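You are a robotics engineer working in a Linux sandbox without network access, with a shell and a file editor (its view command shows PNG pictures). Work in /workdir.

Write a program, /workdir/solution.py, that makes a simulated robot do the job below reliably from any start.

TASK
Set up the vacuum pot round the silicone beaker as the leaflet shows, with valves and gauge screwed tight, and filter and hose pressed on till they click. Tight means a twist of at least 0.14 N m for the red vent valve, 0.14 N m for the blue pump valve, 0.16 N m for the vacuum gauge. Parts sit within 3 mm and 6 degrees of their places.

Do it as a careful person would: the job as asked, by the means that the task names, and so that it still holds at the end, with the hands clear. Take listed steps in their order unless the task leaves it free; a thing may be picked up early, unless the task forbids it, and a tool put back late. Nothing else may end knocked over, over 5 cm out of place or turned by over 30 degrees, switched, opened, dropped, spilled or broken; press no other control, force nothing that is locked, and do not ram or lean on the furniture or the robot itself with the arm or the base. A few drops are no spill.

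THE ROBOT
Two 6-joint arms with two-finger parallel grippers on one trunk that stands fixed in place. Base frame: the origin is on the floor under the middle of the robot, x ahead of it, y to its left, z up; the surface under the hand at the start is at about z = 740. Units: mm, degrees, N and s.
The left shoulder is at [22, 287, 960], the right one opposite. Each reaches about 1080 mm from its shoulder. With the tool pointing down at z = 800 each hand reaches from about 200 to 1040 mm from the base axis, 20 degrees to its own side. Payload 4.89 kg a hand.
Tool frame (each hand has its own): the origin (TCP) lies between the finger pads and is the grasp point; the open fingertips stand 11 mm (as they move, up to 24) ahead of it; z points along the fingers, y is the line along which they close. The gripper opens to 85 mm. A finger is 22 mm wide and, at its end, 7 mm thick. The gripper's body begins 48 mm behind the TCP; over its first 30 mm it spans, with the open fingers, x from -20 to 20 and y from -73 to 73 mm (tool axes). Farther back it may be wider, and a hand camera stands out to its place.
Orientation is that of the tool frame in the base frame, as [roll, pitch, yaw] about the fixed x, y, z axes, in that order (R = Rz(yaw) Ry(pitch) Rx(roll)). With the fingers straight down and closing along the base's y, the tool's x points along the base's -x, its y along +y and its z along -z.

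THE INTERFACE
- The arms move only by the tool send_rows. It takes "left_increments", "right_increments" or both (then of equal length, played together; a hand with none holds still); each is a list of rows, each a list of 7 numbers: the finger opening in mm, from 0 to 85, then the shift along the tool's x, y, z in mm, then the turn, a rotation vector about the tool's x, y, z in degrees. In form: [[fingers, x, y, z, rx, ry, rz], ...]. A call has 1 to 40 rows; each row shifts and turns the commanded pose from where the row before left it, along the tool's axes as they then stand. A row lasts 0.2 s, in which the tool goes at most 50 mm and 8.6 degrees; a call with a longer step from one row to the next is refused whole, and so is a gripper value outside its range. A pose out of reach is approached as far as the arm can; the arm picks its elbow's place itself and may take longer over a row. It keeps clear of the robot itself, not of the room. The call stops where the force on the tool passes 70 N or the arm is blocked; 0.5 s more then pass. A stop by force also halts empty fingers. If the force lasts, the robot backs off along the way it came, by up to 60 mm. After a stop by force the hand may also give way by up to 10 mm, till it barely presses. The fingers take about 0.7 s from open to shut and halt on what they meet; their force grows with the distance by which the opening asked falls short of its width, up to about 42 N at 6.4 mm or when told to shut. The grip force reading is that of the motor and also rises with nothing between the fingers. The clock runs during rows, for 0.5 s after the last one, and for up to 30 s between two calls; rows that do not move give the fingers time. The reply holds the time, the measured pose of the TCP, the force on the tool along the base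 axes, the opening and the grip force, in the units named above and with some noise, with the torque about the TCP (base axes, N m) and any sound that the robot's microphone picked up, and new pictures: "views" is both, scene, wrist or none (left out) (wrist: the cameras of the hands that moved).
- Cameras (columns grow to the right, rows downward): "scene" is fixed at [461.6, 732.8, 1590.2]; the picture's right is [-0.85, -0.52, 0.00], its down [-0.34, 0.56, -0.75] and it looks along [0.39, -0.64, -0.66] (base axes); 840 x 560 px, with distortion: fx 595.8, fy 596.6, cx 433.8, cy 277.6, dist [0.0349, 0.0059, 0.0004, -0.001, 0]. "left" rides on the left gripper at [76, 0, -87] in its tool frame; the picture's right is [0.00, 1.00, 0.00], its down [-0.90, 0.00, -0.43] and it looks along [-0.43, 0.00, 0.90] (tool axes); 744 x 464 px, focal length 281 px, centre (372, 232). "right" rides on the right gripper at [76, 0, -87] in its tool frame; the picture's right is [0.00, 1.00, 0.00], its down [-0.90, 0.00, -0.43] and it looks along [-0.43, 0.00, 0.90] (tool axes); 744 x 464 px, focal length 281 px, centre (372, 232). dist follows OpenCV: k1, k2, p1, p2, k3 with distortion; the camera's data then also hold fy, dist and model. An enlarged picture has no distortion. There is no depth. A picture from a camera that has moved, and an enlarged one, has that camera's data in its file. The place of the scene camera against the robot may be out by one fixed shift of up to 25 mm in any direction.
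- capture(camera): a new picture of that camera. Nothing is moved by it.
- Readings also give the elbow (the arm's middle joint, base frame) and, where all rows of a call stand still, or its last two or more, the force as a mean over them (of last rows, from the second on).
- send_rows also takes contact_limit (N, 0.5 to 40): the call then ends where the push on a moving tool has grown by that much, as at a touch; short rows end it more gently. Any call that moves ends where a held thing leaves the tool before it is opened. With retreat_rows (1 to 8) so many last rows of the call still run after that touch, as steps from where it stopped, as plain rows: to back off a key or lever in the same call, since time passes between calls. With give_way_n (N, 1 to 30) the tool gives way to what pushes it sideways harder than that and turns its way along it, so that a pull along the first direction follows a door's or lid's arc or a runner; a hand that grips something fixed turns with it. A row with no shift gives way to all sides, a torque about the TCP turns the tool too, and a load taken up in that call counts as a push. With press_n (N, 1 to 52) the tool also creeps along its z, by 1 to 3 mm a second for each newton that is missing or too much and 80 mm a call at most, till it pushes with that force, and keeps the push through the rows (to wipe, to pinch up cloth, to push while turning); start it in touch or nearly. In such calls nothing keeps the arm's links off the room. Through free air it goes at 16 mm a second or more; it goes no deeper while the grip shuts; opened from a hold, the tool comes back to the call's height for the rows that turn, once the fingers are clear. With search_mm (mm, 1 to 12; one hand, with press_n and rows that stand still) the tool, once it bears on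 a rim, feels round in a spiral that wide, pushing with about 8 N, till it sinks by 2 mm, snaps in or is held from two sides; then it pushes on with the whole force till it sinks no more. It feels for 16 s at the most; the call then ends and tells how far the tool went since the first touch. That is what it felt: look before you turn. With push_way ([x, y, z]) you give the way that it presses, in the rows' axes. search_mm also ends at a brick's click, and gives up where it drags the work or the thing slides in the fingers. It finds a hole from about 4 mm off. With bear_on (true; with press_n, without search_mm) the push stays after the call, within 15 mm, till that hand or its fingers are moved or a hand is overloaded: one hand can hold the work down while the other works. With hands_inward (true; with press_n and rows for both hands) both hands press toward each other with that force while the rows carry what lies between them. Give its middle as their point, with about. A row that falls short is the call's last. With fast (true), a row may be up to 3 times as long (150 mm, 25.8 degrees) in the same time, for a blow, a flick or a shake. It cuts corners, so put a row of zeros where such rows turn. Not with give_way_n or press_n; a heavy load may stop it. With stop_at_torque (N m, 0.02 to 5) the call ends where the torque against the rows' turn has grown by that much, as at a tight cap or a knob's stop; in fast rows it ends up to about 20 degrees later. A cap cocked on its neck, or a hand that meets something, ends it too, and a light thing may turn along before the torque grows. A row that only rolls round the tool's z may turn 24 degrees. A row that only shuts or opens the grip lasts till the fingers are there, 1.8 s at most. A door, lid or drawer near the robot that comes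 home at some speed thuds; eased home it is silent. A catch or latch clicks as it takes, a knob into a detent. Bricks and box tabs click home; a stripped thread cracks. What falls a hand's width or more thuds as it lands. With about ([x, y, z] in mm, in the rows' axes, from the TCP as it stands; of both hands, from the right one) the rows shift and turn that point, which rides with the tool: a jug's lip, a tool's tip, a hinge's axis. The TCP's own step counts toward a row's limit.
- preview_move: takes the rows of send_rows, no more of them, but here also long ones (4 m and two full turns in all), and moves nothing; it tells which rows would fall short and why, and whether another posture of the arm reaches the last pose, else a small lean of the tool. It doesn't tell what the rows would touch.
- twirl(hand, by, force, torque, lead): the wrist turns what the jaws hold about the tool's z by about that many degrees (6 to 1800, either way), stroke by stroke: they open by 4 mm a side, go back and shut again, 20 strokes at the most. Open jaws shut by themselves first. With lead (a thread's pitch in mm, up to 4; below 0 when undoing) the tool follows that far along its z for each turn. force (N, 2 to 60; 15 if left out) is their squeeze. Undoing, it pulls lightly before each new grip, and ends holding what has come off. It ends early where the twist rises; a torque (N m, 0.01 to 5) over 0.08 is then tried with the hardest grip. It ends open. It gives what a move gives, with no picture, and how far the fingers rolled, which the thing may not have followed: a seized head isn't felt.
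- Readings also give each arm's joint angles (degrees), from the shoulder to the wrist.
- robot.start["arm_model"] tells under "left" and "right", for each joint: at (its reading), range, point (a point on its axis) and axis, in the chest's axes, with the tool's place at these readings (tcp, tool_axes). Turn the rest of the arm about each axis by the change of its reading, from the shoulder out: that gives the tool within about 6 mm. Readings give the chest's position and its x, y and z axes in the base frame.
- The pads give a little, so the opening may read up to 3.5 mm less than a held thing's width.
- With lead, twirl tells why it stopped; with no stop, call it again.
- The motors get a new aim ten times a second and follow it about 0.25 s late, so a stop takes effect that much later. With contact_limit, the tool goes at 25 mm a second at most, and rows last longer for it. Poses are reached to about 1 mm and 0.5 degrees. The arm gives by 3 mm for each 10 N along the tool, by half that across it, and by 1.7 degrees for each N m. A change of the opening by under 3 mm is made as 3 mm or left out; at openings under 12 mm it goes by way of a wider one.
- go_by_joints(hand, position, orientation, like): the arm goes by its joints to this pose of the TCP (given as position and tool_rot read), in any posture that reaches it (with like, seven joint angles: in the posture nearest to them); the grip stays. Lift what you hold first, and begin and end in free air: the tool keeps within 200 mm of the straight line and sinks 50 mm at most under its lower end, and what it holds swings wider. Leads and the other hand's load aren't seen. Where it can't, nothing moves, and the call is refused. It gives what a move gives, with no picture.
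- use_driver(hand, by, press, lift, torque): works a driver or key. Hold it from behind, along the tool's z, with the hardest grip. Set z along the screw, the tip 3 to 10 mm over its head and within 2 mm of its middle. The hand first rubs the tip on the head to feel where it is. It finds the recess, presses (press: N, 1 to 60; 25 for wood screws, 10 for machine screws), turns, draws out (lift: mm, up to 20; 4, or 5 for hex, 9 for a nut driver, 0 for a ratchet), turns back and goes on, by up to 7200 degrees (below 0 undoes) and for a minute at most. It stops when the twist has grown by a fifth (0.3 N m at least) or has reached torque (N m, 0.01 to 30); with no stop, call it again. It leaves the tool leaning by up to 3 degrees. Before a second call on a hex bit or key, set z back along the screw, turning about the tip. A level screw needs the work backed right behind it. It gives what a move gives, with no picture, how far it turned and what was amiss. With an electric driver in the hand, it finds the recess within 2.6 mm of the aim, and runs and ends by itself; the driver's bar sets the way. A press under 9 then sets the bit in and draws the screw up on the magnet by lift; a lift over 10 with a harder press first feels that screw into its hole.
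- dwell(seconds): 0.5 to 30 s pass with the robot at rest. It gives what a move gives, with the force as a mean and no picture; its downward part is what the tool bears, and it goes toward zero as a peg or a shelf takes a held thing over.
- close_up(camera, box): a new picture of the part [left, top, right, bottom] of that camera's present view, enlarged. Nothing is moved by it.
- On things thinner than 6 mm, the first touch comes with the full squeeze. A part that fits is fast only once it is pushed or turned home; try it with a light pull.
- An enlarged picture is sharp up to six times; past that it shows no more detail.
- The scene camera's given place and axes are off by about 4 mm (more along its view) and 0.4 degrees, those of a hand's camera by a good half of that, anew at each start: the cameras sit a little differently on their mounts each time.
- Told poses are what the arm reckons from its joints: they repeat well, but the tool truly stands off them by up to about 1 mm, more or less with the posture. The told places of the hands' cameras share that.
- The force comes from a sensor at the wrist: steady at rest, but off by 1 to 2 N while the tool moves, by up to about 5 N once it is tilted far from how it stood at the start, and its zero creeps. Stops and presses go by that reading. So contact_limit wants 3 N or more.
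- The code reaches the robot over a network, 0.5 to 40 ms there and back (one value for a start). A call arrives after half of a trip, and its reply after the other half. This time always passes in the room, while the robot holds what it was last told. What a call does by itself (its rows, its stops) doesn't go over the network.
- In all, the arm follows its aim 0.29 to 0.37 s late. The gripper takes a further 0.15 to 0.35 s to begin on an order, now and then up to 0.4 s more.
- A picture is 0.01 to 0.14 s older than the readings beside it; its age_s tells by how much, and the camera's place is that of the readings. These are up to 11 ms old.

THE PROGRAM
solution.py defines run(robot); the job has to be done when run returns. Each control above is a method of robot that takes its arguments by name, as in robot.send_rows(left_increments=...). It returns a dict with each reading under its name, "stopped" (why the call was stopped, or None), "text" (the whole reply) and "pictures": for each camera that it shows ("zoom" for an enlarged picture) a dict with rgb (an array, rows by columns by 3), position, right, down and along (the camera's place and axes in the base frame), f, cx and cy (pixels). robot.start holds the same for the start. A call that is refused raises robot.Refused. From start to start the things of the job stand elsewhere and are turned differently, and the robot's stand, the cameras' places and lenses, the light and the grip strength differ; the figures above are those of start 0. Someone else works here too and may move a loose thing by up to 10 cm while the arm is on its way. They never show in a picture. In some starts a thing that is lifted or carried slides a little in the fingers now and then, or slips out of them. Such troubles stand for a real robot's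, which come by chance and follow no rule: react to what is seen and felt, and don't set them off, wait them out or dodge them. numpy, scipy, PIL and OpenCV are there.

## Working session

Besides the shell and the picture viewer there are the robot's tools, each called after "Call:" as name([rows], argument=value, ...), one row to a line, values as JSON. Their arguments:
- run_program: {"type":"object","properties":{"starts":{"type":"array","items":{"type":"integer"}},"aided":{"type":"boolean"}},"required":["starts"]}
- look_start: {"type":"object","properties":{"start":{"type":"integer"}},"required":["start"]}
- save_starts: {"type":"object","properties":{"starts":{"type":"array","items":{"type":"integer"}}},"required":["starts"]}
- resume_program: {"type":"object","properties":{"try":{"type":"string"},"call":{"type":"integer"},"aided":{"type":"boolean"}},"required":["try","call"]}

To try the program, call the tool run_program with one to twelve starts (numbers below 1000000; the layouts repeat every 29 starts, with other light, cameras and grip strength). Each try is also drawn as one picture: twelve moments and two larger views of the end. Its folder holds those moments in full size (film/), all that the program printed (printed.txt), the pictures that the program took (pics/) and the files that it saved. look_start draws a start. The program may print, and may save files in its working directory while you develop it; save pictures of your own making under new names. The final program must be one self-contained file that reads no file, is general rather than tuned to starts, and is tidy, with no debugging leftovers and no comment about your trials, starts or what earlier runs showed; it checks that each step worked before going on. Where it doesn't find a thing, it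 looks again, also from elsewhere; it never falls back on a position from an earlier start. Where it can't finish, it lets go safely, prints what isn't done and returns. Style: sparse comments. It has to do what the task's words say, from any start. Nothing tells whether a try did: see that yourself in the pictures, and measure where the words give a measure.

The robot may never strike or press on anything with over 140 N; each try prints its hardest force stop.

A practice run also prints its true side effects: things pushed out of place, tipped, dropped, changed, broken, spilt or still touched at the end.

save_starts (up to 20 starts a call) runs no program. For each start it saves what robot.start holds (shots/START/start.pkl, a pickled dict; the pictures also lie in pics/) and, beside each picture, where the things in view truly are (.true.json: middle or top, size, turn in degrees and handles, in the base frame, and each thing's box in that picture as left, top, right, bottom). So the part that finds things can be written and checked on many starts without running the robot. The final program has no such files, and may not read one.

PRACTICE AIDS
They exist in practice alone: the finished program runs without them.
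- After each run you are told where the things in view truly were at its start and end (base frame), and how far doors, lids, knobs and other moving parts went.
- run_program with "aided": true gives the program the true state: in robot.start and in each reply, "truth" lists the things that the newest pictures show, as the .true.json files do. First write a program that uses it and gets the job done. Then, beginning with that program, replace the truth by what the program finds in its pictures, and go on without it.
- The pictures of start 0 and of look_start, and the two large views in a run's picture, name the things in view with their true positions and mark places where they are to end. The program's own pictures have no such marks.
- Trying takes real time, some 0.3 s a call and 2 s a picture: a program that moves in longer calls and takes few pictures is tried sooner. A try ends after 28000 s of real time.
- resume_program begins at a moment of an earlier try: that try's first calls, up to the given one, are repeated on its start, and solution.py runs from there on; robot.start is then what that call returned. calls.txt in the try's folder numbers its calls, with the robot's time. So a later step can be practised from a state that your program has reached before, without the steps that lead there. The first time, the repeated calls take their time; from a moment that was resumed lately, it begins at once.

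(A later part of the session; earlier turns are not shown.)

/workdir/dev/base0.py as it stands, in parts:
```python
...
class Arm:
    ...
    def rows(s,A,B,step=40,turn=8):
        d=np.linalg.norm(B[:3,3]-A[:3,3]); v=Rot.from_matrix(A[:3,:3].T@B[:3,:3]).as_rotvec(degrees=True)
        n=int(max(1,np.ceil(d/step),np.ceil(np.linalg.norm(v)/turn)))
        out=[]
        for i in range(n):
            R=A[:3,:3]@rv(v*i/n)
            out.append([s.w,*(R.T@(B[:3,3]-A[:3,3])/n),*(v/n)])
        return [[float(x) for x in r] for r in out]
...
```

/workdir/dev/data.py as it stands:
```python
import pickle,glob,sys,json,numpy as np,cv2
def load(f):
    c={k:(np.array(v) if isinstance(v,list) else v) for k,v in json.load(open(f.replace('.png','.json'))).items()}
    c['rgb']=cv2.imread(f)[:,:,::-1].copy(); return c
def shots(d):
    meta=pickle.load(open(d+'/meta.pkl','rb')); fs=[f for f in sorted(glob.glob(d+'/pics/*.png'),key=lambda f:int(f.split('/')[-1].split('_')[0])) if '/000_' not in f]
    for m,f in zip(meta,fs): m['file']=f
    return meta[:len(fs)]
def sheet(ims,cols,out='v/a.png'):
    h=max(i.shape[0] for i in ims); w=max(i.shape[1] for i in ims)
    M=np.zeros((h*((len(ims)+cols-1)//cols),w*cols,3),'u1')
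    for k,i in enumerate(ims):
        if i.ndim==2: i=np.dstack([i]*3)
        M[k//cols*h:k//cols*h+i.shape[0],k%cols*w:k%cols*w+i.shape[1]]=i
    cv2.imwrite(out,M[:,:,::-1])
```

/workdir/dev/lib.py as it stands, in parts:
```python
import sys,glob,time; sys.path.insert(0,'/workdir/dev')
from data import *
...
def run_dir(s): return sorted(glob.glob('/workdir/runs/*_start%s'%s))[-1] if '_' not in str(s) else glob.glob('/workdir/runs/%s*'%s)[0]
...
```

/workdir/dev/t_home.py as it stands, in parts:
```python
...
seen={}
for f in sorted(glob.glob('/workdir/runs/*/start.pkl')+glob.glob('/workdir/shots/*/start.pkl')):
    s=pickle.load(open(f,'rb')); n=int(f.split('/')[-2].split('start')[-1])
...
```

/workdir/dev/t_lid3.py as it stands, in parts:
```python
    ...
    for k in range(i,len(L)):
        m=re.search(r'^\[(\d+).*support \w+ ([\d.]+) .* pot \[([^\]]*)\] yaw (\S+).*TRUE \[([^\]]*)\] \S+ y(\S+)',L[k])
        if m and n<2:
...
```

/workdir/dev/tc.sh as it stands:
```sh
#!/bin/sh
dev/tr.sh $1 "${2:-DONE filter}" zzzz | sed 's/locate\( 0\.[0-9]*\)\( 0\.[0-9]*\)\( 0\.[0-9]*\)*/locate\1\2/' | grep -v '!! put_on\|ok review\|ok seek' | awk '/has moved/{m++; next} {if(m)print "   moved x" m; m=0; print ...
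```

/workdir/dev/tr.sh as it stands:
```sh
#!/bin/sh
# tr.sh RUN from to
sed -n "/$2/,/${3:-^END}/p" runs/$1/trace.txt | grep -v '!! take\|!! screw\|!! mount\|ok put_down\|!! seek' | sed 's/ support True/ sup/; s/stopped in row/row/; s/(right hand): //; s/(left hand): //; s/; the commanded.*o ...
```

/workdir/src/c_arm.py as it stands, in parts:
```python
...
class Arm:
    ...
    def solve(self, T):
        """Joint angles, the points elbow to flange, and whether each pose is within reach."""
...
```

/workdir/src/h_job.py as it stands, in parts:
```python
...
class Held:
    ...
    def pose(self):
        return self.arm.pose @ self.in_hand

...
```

```bash
cd /workdir; awk '$1>=666 && $1<=676' runs/054_start337/rows.txt | cut -c1-150; cat > /tmp/t.py <<'E'
import sys; sys.path.insert(0,'/workdir/dev')
from lib import *
class Rob: pass
r=Rob(); r.start=pickle.load(open(run_dir('054_start337')+'/start.pkl','rb')); a=Arm(r,'right')
import re
l=[l for l in open(run_dir('054_start337')+'/rows.txt') if l.startswith('673 ')][0]; v=[list(map(float,x.replace(',',' ').split())) for x in re.findall(r'\[([^\]]*)\]',l)]
T=pose(Rotation.from_euler('xyz',v[2],degrees=True).as_matrix(),v[1]); print(a.solve(T[None])[::2])
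E
python /tmp/t.py; for s in 333 338 341 336; do echo == $s; bash dev/tc.sh 054_start$s | cut -c1-180 | head -30; done
```

```text
670 r 20 g34 [ -4.1   0.5  49.5   0.1   0.2 -16.8] | [ 634.3 -164.6  910.9] [179.9   0.3   7.2] F [-0.5 -0.2  0.1] T [0.03, -0.06, -0.01] w 34.6 0.0
671 r 1 g0 [0. 0. 0. 0. 0. 0.] | [ 634.4 -164.6  910.8] [179.9   0.3   7.2] F [-0.4 -0.3  0.3] T [0.04, -0.03, -0.01] w 18.7 28.8
673 r 4 g0 [  0.   0. -30.   0.   0.   0.] | [ 633.6 -165.   940.2] [179.9   0.3   7.2] F [-0.3 -0.3 -1. ] T [0.02, -0.03, -0.01] w 18.7 28.9
674 r 4 g0 [  0.   0. -20.   0.   0.   0.] | [ 634.1 -165.   960.6] [179.9   0.3   7.2] F [-0.4 -0.3 -1.3] T [0.04, -0.02, 0.0] w 18.7 28.9
675 r 4 g0 [  0.   0. -20.   0.   0.   0.] | [ 633.9 -164.6  980.8] [179.9   0.3   7.2] F [-0.4 -0.2 -1.1] T [0.03, -0.01, 0.0] w 18.7 28.7
676 r 4 g0 [  0.   0. -20.   0.   0.   0.] | [ 633.6 -164.7 1000.8] [180.    0.3   7.2] F [-0.4 -0.2 -1.4] T [0.05, 0.0, 0.01] w 18.7 28.7
(array([[  11.67,   22.32,   93.41,  115.43,   90.08, -175.53]]), array([False]))
== 333
[535 1178] DONE filter cpu 270
[541 1188] locate 0.74 0.73 by [-0.4 0.8 -0. ] coupler [592.5 5.9 886.4] yaw 50 tilt 90.0 TRUE [597, 4] 878.0 y-41 t90
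[543 1188] HANDOVER at [ 705.9 -109.1 1092.8] barb 13 taker lean 54 tw 110 lo 1.0 seat barb -1
[543 1188] PLAN coupler right 5.6 w 18.7 32 pick lean 15 tw -130 hi place lean 51 tw -70 hi yaw 13
[549 1204] locate 0.68 0.67 by [0.2 0.4 0.1] coupler [592.7 6.3 886.5] yaw 50 tilt 90.1 TRUE [597, 4] 878.0 y-41 t90
[553 1212] > right ['row 4 the held thing left the tool] F [ 0.4 -0.7 -0.9] w 0.0
[566 1227] locate 0.70 0.70 by [ 0.2 -0. 0.8] coupler [594.6 5.8 886.7] yaw 48 tilt 89.2 TRUE [599, 3] 878.0 y-61 t90
[568 1227] HANDOVER at [ 705.9 -109.1 1092.8] barb 17 taker lean 71 tw 108 lo 1.0 seat barb -1
[568 1227] PLAN coupler right 6.0 w 18.7 32 pick lean 45 tw -132 hi place lean 63 tw -72 hi yaw 17
[570 1238] drift [ 2.3 -0.3 2.1] [ 0.1 -0. -0.1]
[574 1243] locate 0.70 0.61 by [ 0.5 0.9 -0.9] coupler [594.8 7. 885.8] yaw 50 tilt 89.1 TRUE [599, 3] 878.0 y-61 t90
[578 1251] took 0.70 shown 0.70 [-0.1 0. -0.1] 0.0 w 18.7 coupler [594.7 7. 885.8] yaw 49 tilt 89.1 TRUE [599, 4] 907.0 y55 t90 F [ 1. -2.5 -0.9]
[581 1260] held 0.71 [0.6 0. 0.6] 0.0 coupler [ 700.8 -93. 1092.3] yaw 108 tilt 71.2 TRUE [706, -92] 1083.0 y-90 t73
[591 1281] held 0.64 [ 1.1 -0.8 0.8] 0.1 SLID coupler [ 700.3 -95.3 1091.9] yaw 108 tilt 70.9 TRUE [707, -93] 1081.0 y-78 t70
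[591 1281] ok hand_over None
[595 1290] looks right ['lean 65 tw -90 hi', 'lean 65 tw -75 hi'] across 89
[600 1300] aside 0.83 call 598 by [-1.3 0. -0.4] sw 1.2 bare False coupler [ 727. 19.3 1110.4] yaw -2 tilt 1.1 TRUE [732, 21] 1109.0 y-88 t1
[601 1300] held 0.61 [0.2 0.3 0.1] 0.2 SLID coupler [ 725.2 19.6 1109.9] yaw 5 tilt 0.2 TRUE [732, 20] 1109.0 y-88 t1
[601 1300] sup 0.75 0.65 by [-3.5 0.8 1.3] seat [ 721.7 20. 1041.4] blue valve [ 721.7 20. 1001.7] yaw 1 TRUE [724, 20] 1002.0 y67 t0
[605 1307] held 0.64 [-0.1 0. -0.1] 0.1 coupler [ 721.5 19.8 1064.5] yaw -1 tilt 0.3 TRUE [728, 20] 1064.0 y-93 t0
[605 1307] sup 0.67 0.48 by [0.3 0.1 0.4] seat [ 722. 20.1 1041.9] blue valve [ 722. 20.1 1002.2] yaw 1 TRUE [724, 20] 1002.0 y67 t0
 [ 0.6 6.8 14.2] [ 0.5 -0.3 0.9]
[614 1328] pushed False [ 0.6 -0.3 -1.3] F [0.1 2.6 0.9]
[617 1332] STROKE coupler left 1 lean 0 tw -0 hi
[620 1335] sup 0.73 0.44 by [-0.7 -0.4 -0.3] seat [ 721.3 19.7 1041.5] blue valve [ 721.3 19.7 1001.8] yaw 1 TRUE [724, 20] 1002.0 y67 t0
[622 1343] > left ['heard: snap'] F [-4.1 -2.6 28.7] w 0.0
[623 1345] ok press None
[623 1345] DONE coupler cpu 294
[629 1358] END cpu 294
== 338
[405 805] DONE filter cpu 82
[409 812] locate 0.61 0.61 by [-0.5 -1. -0. ] coupler [ 906.5 -170.2 886.7] yaw 30 tilt 90.2 TRUE [909, -175] 875.0 y-61 t90
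[411 812] HANDOVER at [ 764.3 -95.5 1094.1] barb 18 taker lean 54 tw 110 lo 0.0 seat barb -3
[411 812] PLAN coupler right 8.3 w 18.7 25.7 pick lean 18 tw 177 hi place lean 52 tw -83 hi yaw 18
   moved x2
[436 833] locate 0.56 0.57 by [-0.5 0. 0. ] coupler [ 902.2 -180.5 886.7] yaw 46 tilt 90.0 TRUE [906, -184] 875.0 y-44 t90
[438 833] HANDOVER at [ 685.7 -103.8 1094.1] barb 11 taker lean 76 tw 118 lo 1.8 seat barb -3
[438 833] PLAN coupler right 6.2 w 18.7 32 pick lean 30 tw -134 hi place lean 48 tw -74 hi yaw 11
[442 840] locate 0.73 0.73 by [0.3 0.3 0.1] coupler [ 902.6 -180.4 886.8] yaw 46 tilt 90.5 TRUE [906, -184] 875.0 y-44 t90
[446 847] took 0.45 shown 0.46 [-0. -0. -0.] 0.0 w 18.9 coupler [ 902. -180.1 886.9] yaw 45 tilt 90.5 TRUE [906, -184] 904.0 y-43 t90 F [ 1. -0.7 0.3]
[449 855] held 0.62 [1.1 0.3 0.7] 0.1 coupler [ 681.2 -87.3 1094.2] yaw 106 tilt 71.6 TRUE [687, -85] 1083.0 y-40 t80
[459 877] held 0.67 [ 6.8 -1.4 -5.5] 14.7 SLID coupler [ 677.4 -86.2 1098. ] yaw 91 tilt 74.5 TRUE [686, -88] 1080.0 y-31 t76
[459 877] ok hand_over None
[463 887] looks right ['lean 65 tw -90 hi', 'lean 65 tw -105 hi'] across 87
[468 894] aside 0.75 call 466 by [0.2 0.3 2.4] sw 6.0 bare False coupler [ 705.8 25.5 1109.6] yaw -12 tilt 6.4 TRUE [711, 27] 1106.0 y-80 t7
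[470 894] held 0.57 [-0.1 0.8 -0.3] 0.2 coupler [ 705.7 25.8 1108.8] yaw -12 tilt 6.4 TRUE [711, 27] 1106.0 y-80 t7
[470 894] sup 0.77 0.71 by [ 0.6 1.1 -0.2] seat [ 702.9 26.4 1041.2] blue valve [ 702.9 26.4 1001.5] yaw -0 TRUE [702, 25] 1002.0 y-172 t0
[474 902] held 0.54 [-0. 0.2 -0.1] 0.0 coupler [ 703.2 26.7 1064.1] yaw -3 tilt 0.3 TRUE [708, 28] 1063.0 y-90 t2
[474 902] sup 0.69 0.61 by [0.5 0.3 0.1] seat [ 703.4 26.7 1041.3] blue valve [ 703.4 26.7 1001.6] yaw -0 TRUE [702, 25] 1002.0 y-172 t0
 [ 1.8 6.4 14.5] [-0.1 -1.8 9.4]
[483 920] pushed False [-0.9 -2.6 1.1] F [ 2.7 1.9 -1.5]
[486 924] STROKE coupler left 1 lean 0 tw -0 hi
[489 928] sup 0.77 0.49 by [-1.4 -0.4 -0.5] seat [ 702. 26.3 1040.8] blue valve [ 702. 26.3 1001.1] yaw -0 TRUE [702, 25] 1002.0 y-172 t0
[491 935] > left ['heard: snap'] F [-9.4 2.1 31.1] w 0.0
[492 937] ok press None
[492 937] DONE coupler cpu 110
[498 950] END cpu 110
== 341
[404 831] DONE filter cpu 84
   moved x1
[415 847] locate 0.66 0.64 by [-0.2 -0.2 -0.1] coupler [ 579. -139.8 886.4] yaw -77 tilt 89.6 TRUE [574, -141] 878.0 y-80 t93
[417 847] TANGLED
[417 847] HANDOVER at [ 694.5 -165.1 1095. ] barb -8 taker lean 55 tw 98 lo 0.8 seat barb -0
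[417 847] PLAN coupler right 10.6 w 18.7 25.7 pick lean 31 tw 120 lo place lean 67 tw -88 lo yaw -8
[421 858] locate 0.59 0.61 by [ 1.5 -3. 0.1] coupler [ 580.4 -142.9 886.6] yaw -77 tilt 89.9 TRUE [574, -141] 878.0 y-80 t93
[425 866] took 0.24 shown 0.45 [-0.1 0. -0.1] 0.0 w 17.6 coupler [ 581.7 -144.8 886.7] yaw -74 tilt 90.1 TRUE [575, -142] 906.0 y8 t91 F [-1.4 0.3 0. ]
[429 878] held 0.40 [0.6 0.3 0.4] 0.1 coupler [ 695.5 -150.8 1094.7] yaw 83 tilt 53.6 TRUE [700, -156] 1083.0 y-119 t55
[439 899] held 0.66 [ 1.5 -1.1 5. ] 0.9 SLID coupler [ 694.6 -155.7 1092.1] yaw 82 tilt 53.4 TRUE [700, -156] 1083.0 y-119 t54
[439 899] ok hand_over None
[443 910] looks right ['lean 65 tw -90 hi', 'lean 65 tw -75 hi'] across 90
[448 917] aside 0.81 call 446 by [-0. 0.2 -1.1] sw 2.0 bare False coupler [ 714.2 -36.9 1113.3] yaw -8 tilt 2.1 TRUE [720, -36] 1112.0 y-90 t2
[449 917] held 0.59 [0.4 1.4 1. ] 0.4 SLID coupler [ 713.7 -35.7 1111.2] yaw -0 tilt 0.4 TRUE [719, -35] 1111.0 y-90 t2
[449 917] sup 0.75 0.67 by [-2. 0.6 -0.9] seat [ 712.3 -35.7 1041.3] blue valve [ 712.3 -35.7 1001.6] yaw 3 TRUE [714, -36] 1002.0 y-115 t0
[453 924] held 0.68 [ 0. -0.4 -0.2] 0.1 coupler [ 712.9 -34.6 1064. ] yaw -0 tilt 0.2 TRUE [718, -35] 1065.0 y-90 t3
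[453 924] sup 0.67 0.55 by [0.9 0. 0.1] seat [ 713.1 -35.7 1041.4] blue valve [ 713.1 -35.7 1001.7] yaw 3 TRUE [714, -36] 1002.0 y-115 t0
 [-0.1 6.3 12.4] [ 0. -0.3 9.6]
[462 943] pushed False [-1.8 -0.2 0.1] F [ 1.4 1.2 -2.1]
[465 947] STROKE coupler left 1 lean 0 tw -0 hi
[468 950] sup 0.73 0.40 by [-0.8 -0.7 0.2] seat [ 712.3 -36.4 1041.6] blue valve [ 712.3 -36.4 1001.9] yaw 2 TRUE [714, -36] 1002.0 y-116 t0
[470 958] > left ['heard: snap'] F [ 0.9 4.9 28.5] w 0.0
[471 960] ok press None
[471 960] DONE coupler cpu 102
[477 972] END cpu 102
== 336
[405 824] DONE filter cpu 79
[409 830] locate 0.69 0.70 by [-0.6 0.4 0. ] coupler [878.8 -76.8 887.6] yaw -81 tilt 89.5 TRUE [873, -79] 877.0 y9 t90
[411 830] HANDOVER at [ 641.7 -97. 1024.9] barb 21 taker lean 71 tw 119 lo 0.0 seat barb -8
[411 830] PLAN coupler right 8.8 w 18.7 25.7 pick lean 10 tw -171 hi place lean 21 tw -31 hi yaw 21
[415 844] locate 0.65 0.64 by [-0.2 -0.1 0.1] coupler [878.7 -76.9 887.6] yaw -81 tilt 89.4 TRUE [873, -79] 877.0 y9 t90
[419 851] took 0.65 shown 0.64 [ 0. -0.1 -0. ] 0.1 w 18.0 coupler [879.4 -76.8 887.7] yaw -81 tilt 89.4 TRUE [874, -79] 907.0 y9 t90 F [-0.3 0. -1.2]
[423 862] held 0.66 [-0.1 0.3 -0. ] 0.1 coupler [ 633.4 -83.4 1025.8] yaw 119 tilt 71.4 TRUE [638, -81] 1014.0 y-114 t72
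[433 883] held 0.63 [-0.6 -0.7 -0.4] 0.0 coupler [ 633.4 -83.3 1026.1] yaw 119 tilt 71.3 TRUE [639, -81] 1014.0 y-114 t72
[433 883] ok hand_over None
[437 892] looks right ['lean 65 tw -105 hi', 'lean 65 tw -90 hi'] across 82
[442 899] aside 0.70 call 440 by [-0.6 0.1 0.6] sw -1.3 bare False coupler [ 729.2 9.2 1111.7] yaw 165 tilt 1.2 TRUE [735, 8] 1111.0 y-97 t1
[443 899] held 0.65 [-1.3 -1.1 -0.8] 0.3 SLID coupler [ 730.1 7.9 1113.1] yaw -8 tilt 0.2 TRUE [735, 8] 1111.0 y-97 t1
[443 899] sup 0.77 0.64 by [ 0.5 -1.7 0.6] seat [ 729. 6.8 1042.9] blue valve [ 729. 6.8 1003.2] yaw -1 TRUE [729, 8] 1002.0 y171 t0
[447 906] held 0.70 [-0. 0.4 -0. ] 0.0 coupler [ 728.9 6.4 1066.3] yaw -8 tilt 0.2 TRUE [734, 7] 1064.0 y-97 t1
[447 906] sup 0.68 0.53 by [0.4 0.1 0.3] seat [ 729.4 6.9 1043.2] blue valve [ 729.4 6.9 1003.5] yaw -1 TRUE [729, 8] 1002.0 y171 t0
 [ 0.9 7.6 14.3] [-0.3 -0.2 1.2]
[455 923] > left ['heard: snap'] F [-0.4 -0.8 24.3] w 18.8
[455 923] pushed True [-0.2 -0.5 -0.9] F [-0.4 -0.8 24.3]
[458 928] DONE coupler cpu 91
[464 942] END cpu 91
```

```bash
cd /workdir; wc -l src/*; cat src/h_job.py
```

```text
   170 src/a_geometry.py
   148 src/b_shapes.py
   209 src/c_arm.py
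   270 src/d_vision.py
   277 src/e_search.py
   161 src/f_scene.py
   373 src/g_plan.py
   761 src/h_job.py
  2369 total


# ---------------------------------------------------------------- the job

SURVEY_HEIGHT = 1290.0
VIEWPOINTS = [(740, 460), (740, 230), (740, -30), (740, -260), (820, -130), (650, -130), (650, 110), (820, 110), (680, 350)]
PITCH, FREE_TURN = 1.35, 950  # the thread runs free for at least this many degrees
TWISTS = {"red valve": 0.22, "blue valve": 0.22, "gauge": 0.24}


@dataclass
class Landing:
    rest: float  # height of the part's foot over its seat when it is just set on
    missed: float  # and when it has missed
    sink: float  # this far below a miss it is surely on
    spacing: float
    beside: float = 0.0  # this far off the middle it surely stands on top of the stud or nipple


LANDINGS = {"beaker": Landing(0, 9.5, 5.2, 2.2), "gasket": Landing(0, 7, 3.8, 2.2), "lid": Landing(0, 7, 3.8, 2.2),
            **dict.fromkeys(TWISTS, Landing(4.2, 7.8, 2.0, 1.3, 3.5)), **dict.fromkeys(PUSH_FITS, Landing(3, 14, 2.4, 2.0, 7))}


@dataclass
class Held:
    name: str
    arm: Arm
    hold: Hold
    in_hand: np.ndarray
    origin: np.ndarray
    shown: np.ndarray = None

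    @property
    def pose(self):
        return self.arm.pose @ self.in_hand

    @property
    def pivot(self):
        return apply(self.arm.pose, (fingertip(self.hold.width) - 7) * Z)

    def tool_for(self, T):
        return T @ np.linalg.inv(self.in_hand)

    def fit_aside(self, view):
        """Fits the part at any swivel between the pads; no swivel is favoured."""
        across, fits = self.arm.pose[:3, 1], []
        for angle in range(-90, 91, 10):
            fit = Fit(about(self.pivot, angle * across) @ self.pose)
            along = unit(np.cross(across, fit.pose[:3, 2]))
            frame = np.c_[along, across, np.cross(along, across)]
            for play in (5, 1.5):
                fit = fit_solids([view], SHAPES[self.name], fit.pose, [play, 0.5, play, 0.5, play, 2 * play], frame, pivot=self.pivot)
            fits.append(Fit(fit.pose, fit.score - distance_between(self.name, fit.pose, self.pose) / 500))
        return best(fits)

    def fit(self, view, T):
        """Fits the part with the freedom that it has between the pads."""
        tool, axis, small = self.arm.pose, T[:3, 2], self.name in LYING
        across, pivot = tool[:3, 1], self.pivot
        sight = unit(pivot - view.eye)
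        along = unit(np.cross(across, axis)) if abs(across @ axis) < 0.7 else tool[:3, 0]
        if small:  # too small to show its distance
            along = unit(np.cross(across, sight if abs(sight @ axis) > 0.79 else along))
        frame = np.c_[along, across, np.cross(along, across)]

        def fitted(T, play):
            spread = [play, 0.5, 0.2, 0.5, 0.4 * play, 0.5] if small else [play, 0.5, play, 2 if self.name == "gasket" else 0.5, 1.5 * play, 2]
            return fit_solids([view], SHAPES[self.name], T, spread, frame, pivot=pivot)

        if self.name == "coupler":
            rolled = clearest_barb(view, T @ upright(0 * Z, np.arange(-60.0, 61, 6)), T)
            T = rolled if fitted(rolled, 1.2).score > max(SURE, fitted(T, 1.2).score) + 0.05 else T
        near, far = fitted(fitted(T, 1.2).pose, 1.2), fitted(fitted(T, 5).pose, 1.2)
        fit = far if far.score > near.score + 0.04 else near
        if small and fit.score < SURE:
            swivelled = best(fitted(fitted(about(pivot, angle * across) @ T, 3).pose, 1.2) for angle in range(-45, 46, 10))
            return swivelled if swivelled.score > fit.score + 0.2 else fit
        return fit


class Job:
    def __init__(self, robot):
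        self.arms = [Arm(robot, "left"), Arm(robot, "right")]
        self.cameras = {arm: Camera(arm) for arm in self.arms}
        self.scene = Scene()
        self.planner = Planner(self.scene, self.arms)
        self.held, self.done, self.clicked = None, [], {}
        self.misgrips, self.moves = Counter(), Counter()

    # -------- moving

    def route(self, arm, goal):
        scene, other, opening = self.scene, self.planner.other(arm), max(arm.opening, arm.width)
        room = Room(SURVEY_HEIGHT - 280, other.spheres(other.aim))
        if scene.low is not None:
            room = Room(scene.table, np.vstack([scene.spheres(), room.spheres]))
        if len(arm.load) and self.held.name == "coupler":
            return arm.route(arm.aim, goal, self.planner.hose_detours(arm, arm.aim, goal), room, opening, arm.load, False)
        return arm.route(arm.aim, goal, arm.detours(arm.aim, goal, room.table, len(arm.load)), room, opening, arm.load)

    def any_route(self, arm, goals):
        return next((path for path in (self.route(arm, goal) for goal in goals) if path is not None), None)

    def run_path(self, arm, path):
        if path is None:
            raise Trouble(f"no clear way for the {arm.name} arm")
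        if not arm.play(path):
            raise Trouble(f"the {arm.name} arm stopped: {arm.reply['stopped']}")
        arm.settle()

    def park(self, arm):
        if not arm.parked:
            self.run_path(arm, self.route(arm, arm.parking))

    def go(self, arm, goal):
        self.park(self.planner.other(arm))
        self.run_path(arm, self.route(arm, goal))

    def let_go(self, arm, opening, standoff=STANDOFF):
        arm.grip(min(85.0, max(opening, arm.width + 6)) if arm.opening < arm.width - 1 else opening)
        arm.load, self.held = NO_SPHERES, None
        arm.line(backed(arm.aim, standoff), 12)
        arm.settle()

    # -------- looking

    def look_down(self, arm, eye, like):
        """Brings the empty hand's camera to eye, looking straight down, with the hand turned about as given."""
        self.park(self.planner.other(arm))
        turns = np.array([leaning(towards, 25) for towards in range(0, 360, 15)])
        tools = pose(turns, eye - turns @ CAMERA_PLACE)
        costs = arm.strain(tools) + np.linalg.norm(turn_vector(turns @ like[:3, :3].T), axis=1) / 60
        path = self.any_route(arm, tools[np.argsort(costs)[:4]])
        if path is not None:
            self.run_path(arm, path)
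        return path is not None

    def view_from(self, x, y):
        arm = self.arms[0 if y > 100 else 1]
        arm.opening, camera = 85.0, self.cameras[arm]
        if not self.look_down(arm, np.array([x, y, SURVEY_HEIGHT]), arm.parking):
            return camera, None
        if not camera.calibrated:
            camera.calibrate()
        return camera, camera.look()

    def survey(self):
        """Finds the table, the parts and what else is in the way."""
        scene, views = self.scene, []
        for count, (x, y) in enumerate(2 * VIEWPOINTS):
            if count >= 4 and all(map(scene.sure_of, SHAPES)) or count >= len(VIEWPOINTS) and len(scene.poses) == len(SHAPES):
                break
            camera, view = self.view_from(x, y)
            if view is not None:
                views.append(view)
                scene.table = scene.table or table_height(camera, view)
                if scene.table:
                    scene.find(camera, view, SHAPES)
        if "pot" not in scene.poses:
            raise Trouble("the pot wasn't found")
        scene.measure_table(views)
        scene.first_places = {name: T[:2, 3] for name, T in scene.poses.items()}
        scene.note_clutter(views)

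    def views_near(self, place):
        for x, y in sorted(VIEWPOINTS, key=lambda point: length(place - point)):
            camera, view = self.view_from(x, y)
            if view is not None:
                yield camera, view

    def review(self, place):
        """Takes a new look at what lies round a place."""
        scene = self.scene
        for camera, view in self.views_near(place):
            names = [name for name in scene.loose() if length(scene.poses[name][:2, 3] - place) < 200
                     and not tumbled(name, scene.poses[name])]
            for name in names:
                scene.note(name, fit_resting([view], name, scene.poses[name], scene.things([name])))
            scene.find(camera, view, names)
            return scene.note_clutter([view], 300)

    def seek(self, name):
        """Looks for a lost part from above, first where it was last."""
        scene = self.scene
        place = scene.last_places.get(name, scene.poses["pot"][:2, 3])
        for reach in (170, 450) if name in scene.last_places and name not in LYING else ():
            fit = self.seek_tumbled(name, place, reach)
            if fit.score > max(SURE, scene.scores.get(name, 0)):
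                scene.note(name, fit)
            if fit.score > (SURE + CLEAR) / 2:
                return
        for camera, view in self.views_near(place):
            scene.find(camera, view, [name])
            if scene.sure_of(name):
                return
        if name not in scene.poses:
            raise Lost(f"the {name} wasn't found")

    def seek_tumbled(self, name, place, reach):
        """Looks from three sides for a part that may have come to rest at any tilt."""
        scene = self.scene
        fits = scene.resting_places([view for _, view in islice(self.views_near(place), 3)], name, place, reach)
        if not fits or fits[0].score < LIKELY:
            return best([])
        around = points_round(name, fits[0].pose, 25)
        views = [camera.look(around) for camera, _ in islice(self.views_near(fits[0].pose[:2, 3]), 3)]
        return best(scene.fit_fallen(views, name, [fit.pose for fit in fits[:4]]))

    def locate(self, arm, name):
        """Looks closely at a loose part before it is taken."""
        scene, camera = self.scene, self.cameras[arm]
        expected, others = scene.poses[name], scene.things([name])
        view = camera.look(points_round(name, expected, 12))
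        rise = 2.0 if radius_of(name) > 25 or name in scene.last_places else 0.5
        fit = fit_resting([view], name, fit_resting([view], name, expected, others, rise=rise).pose, others, shift=2, rise=rise)
        fit = fit_coupler(view, fit, others) if name == "coupler" else fit
        if fit.score < (CLEAR if name in LYING else SURE):
            fit = best([fit, scene.search(camera, camera.look(), name, scene.table, others)])
        if fit.score < LIKELY:
            scene.forget(name)
            raise Trouble(f"the {name} is gone from its place")
        if name == "coupler":
            level = [T for T in fit.pose @ upright(0 * Z, np.arange(0.0, 360, 6)) if abs(T[2, 0]) < 0.4]
            fit.pose = clearest_barb(camera.look(points_round(name, fit.pose, 22)), level, expected)
        if radius_of(name) > 25 and fit.score > SURE and name not in scene.last_places:
            scene.raise_table(np.clip(0.7 * (fit.pose[2, 3] - scene.table), -3, 3))
        scene.note(name, fit)
        if distance_between(name, expected, fit.pose) > 9 + 2 * self.moves[name]:
            self.moves[name] += 1
            raise Moved(f"the {name} has moved")
        return fit.pose

    def look_at_coupler(self):
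        """Looks down on the loose coupler, for how its hose lies."""
        scene = self.scene
        middle = middle_of("coupler", scene.poses["coupler"])
        for height, arm in product((280, 400), sorted(self.arms, key=lambda arm: length(arm.base - middle))):
            arm.opening, camera = 85.0, self.cameras[arm]
            if self.look_down(arm, middle + height * Z, arm.parking):
                T = self.locate(arm, "coupler")
                scene.note_clutter([camera.look()], 200)
                return scene.note_hose_by_coupler(camera.look(points_round("coupler", T, 20)))

    def look_at_held(self):
        return self.cameras[self.held.arm].look(points_round(self.held.name, self.held.pose, 12))

    def see_held(self, view):
        """Follows the part if it has slid in the fingers since it last showed."""
        held = self.held
        before = held.arm.pose @ held.shown
        fit = held.fit(view, before)
        if fit.score < LIKELY:
            raise Trouble(f"the {held.name} doesn't show as it should in the fingers")
        points = SPHERES[held.name][:, :3]
        old, new = apply(before, points), apply(fit.pose, points)
        slide = np.linalg.norm(view.project(new) - view.project(old), axis=1) * view.depth(old) / view.focal
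        if slide[view.sees(old, hand=False)].max(initial=0) > (1.6 if held.name in LYING else 1.0):
            shown = np.linalg.inv(held.arm.pose) @ fit.pose
            held.in_hand, held.shown = shown @ np.linalg.inv(held.shown) @ held.in_hand, shown
            held.arm.load = spheres_of(held.name, held.in_hand)

    def see_from_side(self):
        """Checks with the other hand's camera how the part sits, as its own can't tell a swivel from a slide.

        Tells whether it has swivelled far.
        """
        held = self.held
        arm = self.planner.other(held.arm)
        arm.opening = 85.0
        path = self.any_route(arm, self.planner.side_looks(arm, held.name, held.pose))
        if path is None:
            return False
        self.run_path(arm, path)
        view = self.cameras[arm].look(points_round(held.name, held.pose, 25))
        view.tool, view.opening = held.arm.pose, held.arm.width
        self.park(arm)
        fit = held.fit_aside(view)
        swivel = angle_between(fit.pose[:3, 2], held.pose[:3, 2])
        if fit.score < SURE:
            return False
        self.scene.tangled &= barb_is_bare(view, fit.pose)
        if swivel > 4 or length((fit.pose - held.pose)[:3, 3]) > 4:
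            held.in_hand = np.linalg.inv(held.arm.pose) @ fit.pose
            refined = held.fit(self.look_at_held(), fit.pose).pose
            if distance_between(held.name, refined, fit.pose) < 4:
                held.in_hand = np.linalg.inv(held.arm.pose) @ refined
            held.shown, held.arm.load = held.in_hand, spheres_of(held.name, held.in_hand)
        return swivel > 10

    def see_support(self, name, views):
        """Measures where the part's seat is."""
        scene, (support, place) = self.scene, SEATS[name]
        in_view = [(SHAPES[self.held.name], self.held.pose)] if self.held else []
        base = "lid" if name in PUSH_FITS else support
        if name == "lid" and self.held:
            fit = fit_solids(views, GASKET_UNDER_LID, scene.poses[base], [3, 3, 0.5, 0, 0, 0], others=in_view)
            fit.score *= 1.4
        else:
            riders = [rider for rider in TWISTS if rider in self.done and base == "lid"]
            solids = SHAPES[base] + [replace(solid, a=solid.a + SEATS[rider][1], b=solid.b + SEATS[rider][1])
                                     for rider in riders for solid in SHAPES[rider]]
            fit = fit_solids(views, solids, scene.poses[base], [3, 3, 1, 0, 0, 3 * (base != "gasket")],
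                             others=scene.things([base, *riders]) + in_view, pivot=scene.poses[base][:3, 3])
        if fit.score < 0.3:
< truncated lines 315-470 >
...rouble(f"the second grip on the {held.name} has the wrong width")
        in_hand = np.linalg.inv(taker.pose) @ held.pose
        in_hand[1, 3] -= apply(in_hand, 29 * Z)[1]  # the pads centre it
        self.let_go(held.arm, held.hold.opening, LONG_STANDOFF)
        standing = upright(np.r_[held.origin[:2, 3], self.scene.table], azimuth(held.origin[:3, 0]))
        self.held = Held(held.name, taker, wanted.hold, in_hand, standing, in_hand)
        taker.load, taker.sounds = spheres_of(held.name, in_hand), ""
        taker.rest()
        self.check_grip()
        self.see_held(self.look_at_held())

    def settle_coupler(self):
        """Draws the hose taut if it is caught in the held coupler; tells whether that has swivelled in the pads."""
        arm, start = self.held.arm, self.held.arm.aim
        swivelled = self.see_from_side()
        for pull in (6, 8):
            end = self.planner.tug(arm) if self.scene.tangled else None
            if end is not None:
                arm.line(end, 3, contact_limit=pull)
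                arm.line(start, 8)
                arm.settle()
                self.check_grip()
                swivelled |= self.see_from_side()
        self.scene.tangled = False
        return swivelled

    def seat_for_held(self):
        held = self.held
        return self.planner.goal_for(held.arm, held.name, held.arm.pose, held.pose, held.hold.opening, *self.planner.seats(held.name))[1]

    def hover(self, name, goal):
        """Brings the held part just over its seat, by sight. Returns its pose on the seat."""
        held, scene = self.held, self.scene
        arm, camera = held.arm, self.cameras[held.arm]
        for _ in range(4):
            self.carry(shifted(goal, hover_of(name) * Z))
            if name != "coupler" or not self.settle_coupler():
                views = [camera.look()]
                self.see_held(views[0])
                if self.see_support(name, views):
                    break
                if not self.find_stack(camera, views[0]):
                    scene.stack_lost = True
                    raise Trouble("the pot is gone from its place")
            goal = self.seat_for_held()
            if goal is None:
                raise Trouble(f"no way to put the {name} on")
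        else:
            raise Trouble(f"what the {name} goes on doesn't show")
        goal = pose(goal[:3, :3], scene.seat(name))
        arm.line(held.tool_for(shifted(goal, (hover_of(name) - 10) * Z)), 5)
        if not arm.line(held.tool_for(shifted(goal, (LANDINGS[name].missed + 9) * Z)), 5, contact_limit=8):
            raise Trouble(f"the {name} has met something on its way down")
        arm.settle()
        views.append(camera.look(np.vstack([points_round(name, T, 15) for T in (held.pose, goal)])))
        self.see_held(views[1])
        self.see_support(name, views)
        return pose(goal[:3, :3], scene.seat(name))

    def touch(self, T, above, below):
        """Brings the held part over T and lowers it till it bears; tells its height over T."""
        arm, start = self.held.arm, self.held.tool_for(shifted(T, above * Z))
        clear = shifted(arm.aim, max(0, start[2, 3] - arm.aim[2, 3]) * Z)
        arm.play(np.concatenate([between(arm.aim, clear, 3, 3), between(clear, start, 3, 3)]))
        return self.lower(shifted(T, -below * Z)) - below

    def set_on(self, name, goal):
        """Lowers the held part onto its seat, feeling round if it misses."""
        landing, goal = LANDINGS[name], self.hover(name, goal)
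        sight = azimuth(goal[:3, 3] - apply(self.held.arm.pose, CAMERA_PLACE))
        along, across, missed = heading(sight), heading(sight + 90), landing.missed
        if landing.beside:
            missed = self.touch(shifted(goal, landing.beside * across), missed + 9, 6)
        below = landing.missed - landing.rest + 5 - missed
        for i, j in sorted(product(range(-4, 5), repeat=2), key=lambda step: np.hypot(step[0] + 0.1, 1.8 * step[1]))[:27]:
            if self.touch(shifted(goal, landing.spacing * (i * along + j * across)), missed + 4, below) < missed - landing.sink:
                return
        raise Trouble(f"the {name} doesn't go on")

    def push_on(self, arm):
        """Pushes the held part down its nipple, which leads it sideways."""
        home = arm.pose[2, 3] - (self.held.pose[2, 3] - self.scene.seat(self.held.name)[2])
        for limit, depth in ((10, 2), (33, 13) if arm.aim[2, 2] < -0.9 else (25, 11)):
            arm.line(pose(arm.aim[:3, :3], np.r_[arm.pose[:2, 3], arm.aim[2, 3]]))
            if not arm.clicked:
                arm.line(shifted(arm.aim, (home - depth - arm.aim[2, 3]) * Z), 1.0, contact_limit=limit)
        if not arm.clicked:  # let go under load, it could spring off
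            arm.line(pose(arm.aim[:3, :3], arm.pose[:3, 3] + 1.5 * Z), 2)

    def put_on(self, name):
        """Takes the part from the table and leaves it on its seat."""
        scene = self.scene
        if name not in scene.poses:
            self.seek(name)
        if scene.doubt is not None:
            self.review(scene.doubt)
            scene.doubt = None
        if name == "coupler":
            self.look_at_coupler()
        plan = self.planner.bring(name)
        self.take(name, plan)
        if plan.second:
            self.hand_over(plan)
            goal = self.seat_for_held()
            plan = plan.second if goal is None else replace(plan.second, goal=goal)
        if not plan.final:
            self.put_down(plan.goal)
            self.planner.failed.pop()
            raise Moved(f"the {name} now lies where it is easier to take")
        arm, held = plan.arm, self.held
        self.set_on(name, plan.goal)
        if name in PUSH_FITS:
            self.push_on(arm)
        scene.note(name, Fit(upright(scene.seat(name) + LANDINGS[name].rest * Z, azimuth(held.pose[:3, 0])), SURE))
        scene.built.append(name)
        self.let_go(arm, held.hold.opening)
        self.clicked[name] = arm.clicked
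        if name not in (*TWISTS, *PUSH_FITS):
            self.look_over(arm, name)

    def look_over(self, arm, name):
        scene, camera = self.scene, self.cameras[arm]
        views = [camera.look()]
        if self.look_down(arm, scene.seat(name) + (height_of(name) + 190) * Z, arm.aim):
            views.append(camera.look(points_round("pot", shifted(scene.poses["pot"], 90 * Z), 10)))
        self.inspect(name, views)

    def press(self, name):
        """Pushes the part home with the shut fingertips."""
        top = height_of(name) * Z

        def tool_at(lean):
            R = leaning(0, lean)
            return pose(R, top - R @ [-8 * (lean > 0), 0, fingertip(0)])

        arm, (tool,) = self.planner.stroke(name, tool_at, 0, [1])
        arm.opening = 0.0
        self.go(arm, backed(shifted(tool, self.scene.poses[name][:3, 3]), SHORT_STANDOFF))
        self.check_support(name, [self.cameras[arm].look()])
        tool = shifted(tool, self.scene.poses[name][:3, 3])
        arm.line(shifted(tool, 8 * Z), 8)
        arm.sounds = ""
        met_nothing = arm.line(shifted(tool, -18 * Z), 1.0, contact_limit=38)
        arm.play(np.concatenate([between(arm.aim, shifted(tool, 8 * Z), 8, 3), between(shifted(tool, 8 * Z), backed(tool, SHORT_STANDOFF), 8, 3)]))
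        self.clicked[name] = arm.clicked
        if met_nothing and not arm.clicked:
            self.scene.built.remove(name)
            self.scene.forget(name)
            raise Trouble(f"the {name} has come off")
        if not arm.clicked:
            arm.opening = 85.0
            self.look_over(arm, name)
            raise Trouble(f"the {name} hasn't clicked")

    def screw(self, name):
        """Turns the part down, stroke by stroke, till the wrist feels the twist asked for."""
        scene, hold = self.scene, STANDING_HOLDS[name]
        arm, tools = self.planner.stroke(name, hold.from_above, hold.opening, [31, 25, 19, 13, 7])
        arm.opening, views = hold.opening, []
        for tool in tools[[min(22, len(tools) - 1), 0]]:
            self.go(arm, backed(shifted(tool, scene.poses[name][:3, 3]), SHORT_STANDOFF))
            views.append(self.cameras[arm].look(points_round(name, scene.poses[name], 35)))
        self.inspect(name, views)
        foot, span = scene.poses[name][:3, 3], SWING * (len(tools) - 1)
        tools = shifted(tools, foot)
        self.reach(arm, tools[0])
        for turned in range(0, 2000, span):
            arm.rest()
            zero = arm.reading("wrist_torque")[2]
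            if abs(arm.grip(0) - hold.width) > 3:
                self.let_go(arm, hold.opening, SHORT_STANDOFF)
                scene.built.remove(name)
                scene.forget(name)
                raise Trouble(f"the grip on the {name} has the wrong width")
            angles = np.array([a for a in range(0, span + 1, 2) if a % SWING == 0 or turned + a > FREE_TURN])
            if self.tighten(arm, name, foot, angles, zero):
                scene.poses[name] = upright(np.r_[foot[:2], scene.seat(name)[2]])
                return self.let_go(arm, hold.opening, SHORT_STANDOFF)
            arm.grip(hold.opening)
            reached = np.linalg.norm((tools - arm.aim)[:, :3, :3], axis=(1, 2)).argmin()
            rolls = angle_between(tools[0, :3, 2], -Z) < 1
            arm.play(np.concatenate([between(arm.aim, tools[reached], 5, SWING), tools[reached::-2 if rolls else -1], tools[:1]]))
        self.let_go(arm, hold.opening, SHORT_STANDOFF)
        raise Trouble(f"the {name} doesn't get tight")

    def tighten(self, arm, name, foot, angles, zero):
        """One stroke, bearing down so that the lid stays put; tells whether the twist has reached its aim."""
        stroke = upright(foot - np.outer(1.2 + PITCH * angles / 360, Z), -angles) @ shifted(arm.aim, -foot)
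        ran = arm.play(stroke, stop_at_torque=0.08)
        if not ran:
            arm.line(shifted(arm.aim, -2 * Z))
        for count in range(12):
            arm.rest()
            twist = arm.reading("wrist_torque")[2] - zero
            if twist >= TWISTS[name]:
                return True
            step = about(foot, -np.clip(40 * (TWISTS[name] - twist), 2, 4) * Z) @ arm.aim
            if twist < 0.08 and (ran or count > 3) or not arm.follows(np.array([arm.aim, step])) or not arm.play(step[None]):
                break
        return False

    def lid_error(self):
        """The lid's shift from the pot's middle and its turn from the line of the handles, as seen from over each of them."""
        scene, errors = self.scene, []
        for side in (150, -150):
            eye = apply(scene.poses["pot"], side * X + 380 * Z)
            for arm in sorted(self.arms, key=lambda arm: length(arm.base - eye)):
                arm.opening = 85.0
                if self.look_down(arm, eye, arm.parking):
                    views = [self.cameras[arm].look(points_round("pot", shifted(scene.poses["pot"], 30 * Z), 10))]
                    if self.see_support("beaker", views) and self.see_support("filter", views):
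                        pot, lid = scene.poses["pot"], scene.poses["lid"]
                        errors.append([*(lid - pot)[:2, 3], wrap(2 * (azimuth(lid[:3, 0]) - azimuth(pot[:3, 0]))) / 2])
                    break
        return np.mean(errors, 0) if errors else np.zeros(3)

    def centre_lid(self):
        """Screwing shifts the lid within its play; eases it back, with the gauge for a knob."""
        scene, hold = self.scene, STANDING_HOLDS["gauge"]
        for _ in range(2):
            *shift, yaw = self.lid_error()
            if length(shift) < 1.6 and abs(yaw) < 3.5:
                return
            arm, tools = self.planner.stroke("gauge", hold.from_above, hold.opening, [3])
            arm.opening = hold.opening
            self.go(arm, backed(shifted(tools[1], scene.poses["gauge"][:3, 3]), SHORT_STANDOFF))
            self.check_support("filter", [self.cameras[arm].look()])
            foot = scene.poses["gauge"][:3, 3]
            self.reach(arm, shifted(tools[1], foot))
            move = shifted(about(foot, -yaw * Z), -np.r_[shift, 0])
            if abs(arm.grip(0) - hold.width) < 3:
                stops = [arm.aim, shifted(arm.aim, 2.5 * Z), shifted(move @ arm.aim, 2.5 * Z), move @ arm.aim]
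                arm.play(np.concatenate([between(A, B, 0.8, 1) for A, B in zip(stops, stops[1:])]))
                scene.note("lid", Fit(move @ scene.poses["lid"], SURE))
            self.let_go(arm, hold.opening, SHORT_STANDOFF)

    # -------- the steps

    def recover(self):
        """Empties the hand after a mishap."""
        held, scene = self.held, self.scene
        if held and not self.holding():
            scene.doubt = scene.last_places[held.name] = held.pose[:2, 3]
            held.arm.load, self.held = NO_SPHERES, None
        elif held:
            arm = held.arm
            arm.line(shifted(arm.aim, np.clip(scene.table + 200 - held.pose[2, 3], 0, 20) * Z), 6)
            self.park(self.planner.other(arm))
            goals = self.planner.ways_back(arm, held.name, held.pose, held.origin, held.hold.opening)
            self.put_down(next((T for T in goals if self.route(arm, held.tool_for(shifted(T, LIFT * Z))) is not None), held.origin))
        if scene.stack_lost:
            self.seek_stack()
            scene.stack_lost = False

    def mount(self, name):
        failures = 0
        while name not in self.done:
            try:
                self.recover()
                if name not in self.scene.built:
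                    self.put_on(name)
                if name in TWISTS:
                    self.screw(name)
                elif name in PUSH_FITS and not self.clicked[name]:
                    self.press(name)
                self.done.append(name)
            except Trouble as trouble:
                print(f"{name}: {trouble}")
                failures += trouble.weight
                if failures > 24:
                    raise

    def finish(self):
        """Lets go of anything held and takes the hands away."""
        try:
            self.recover()
        except Trouble:
            if self.held:
                self.held.arm.line(shifted(self.held.arm.aim, -300 * Z), 3, contact_limit=5)
                self.let_go(self.held.arm, self.held.hold.opening)
        for arm in self.arms:
            try:
                self.park(arm)
            except Trouble:
                arm.line(backed(arm.aim, STANDOFF), 10, contact_limit=10)
        for arm in self.arms:
            with suppress(Trouble):
                self.run_path(arm, self.route(arm, arm.home))


def run(robot):
    job = Job(robot)
    try:
        job.survey()
        for name in SEATS:
            job.mount(name)
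            if name == "gauge":
                with suppress(Trouble):
                    job.centre_lid()
    except (Trouble, robot.Refused) as trouble:
        print(f"Stopped, as {trouble}. Not done: {', '.join(name for name in SEATS if name not in job.done)}.")
    job.finish()
```

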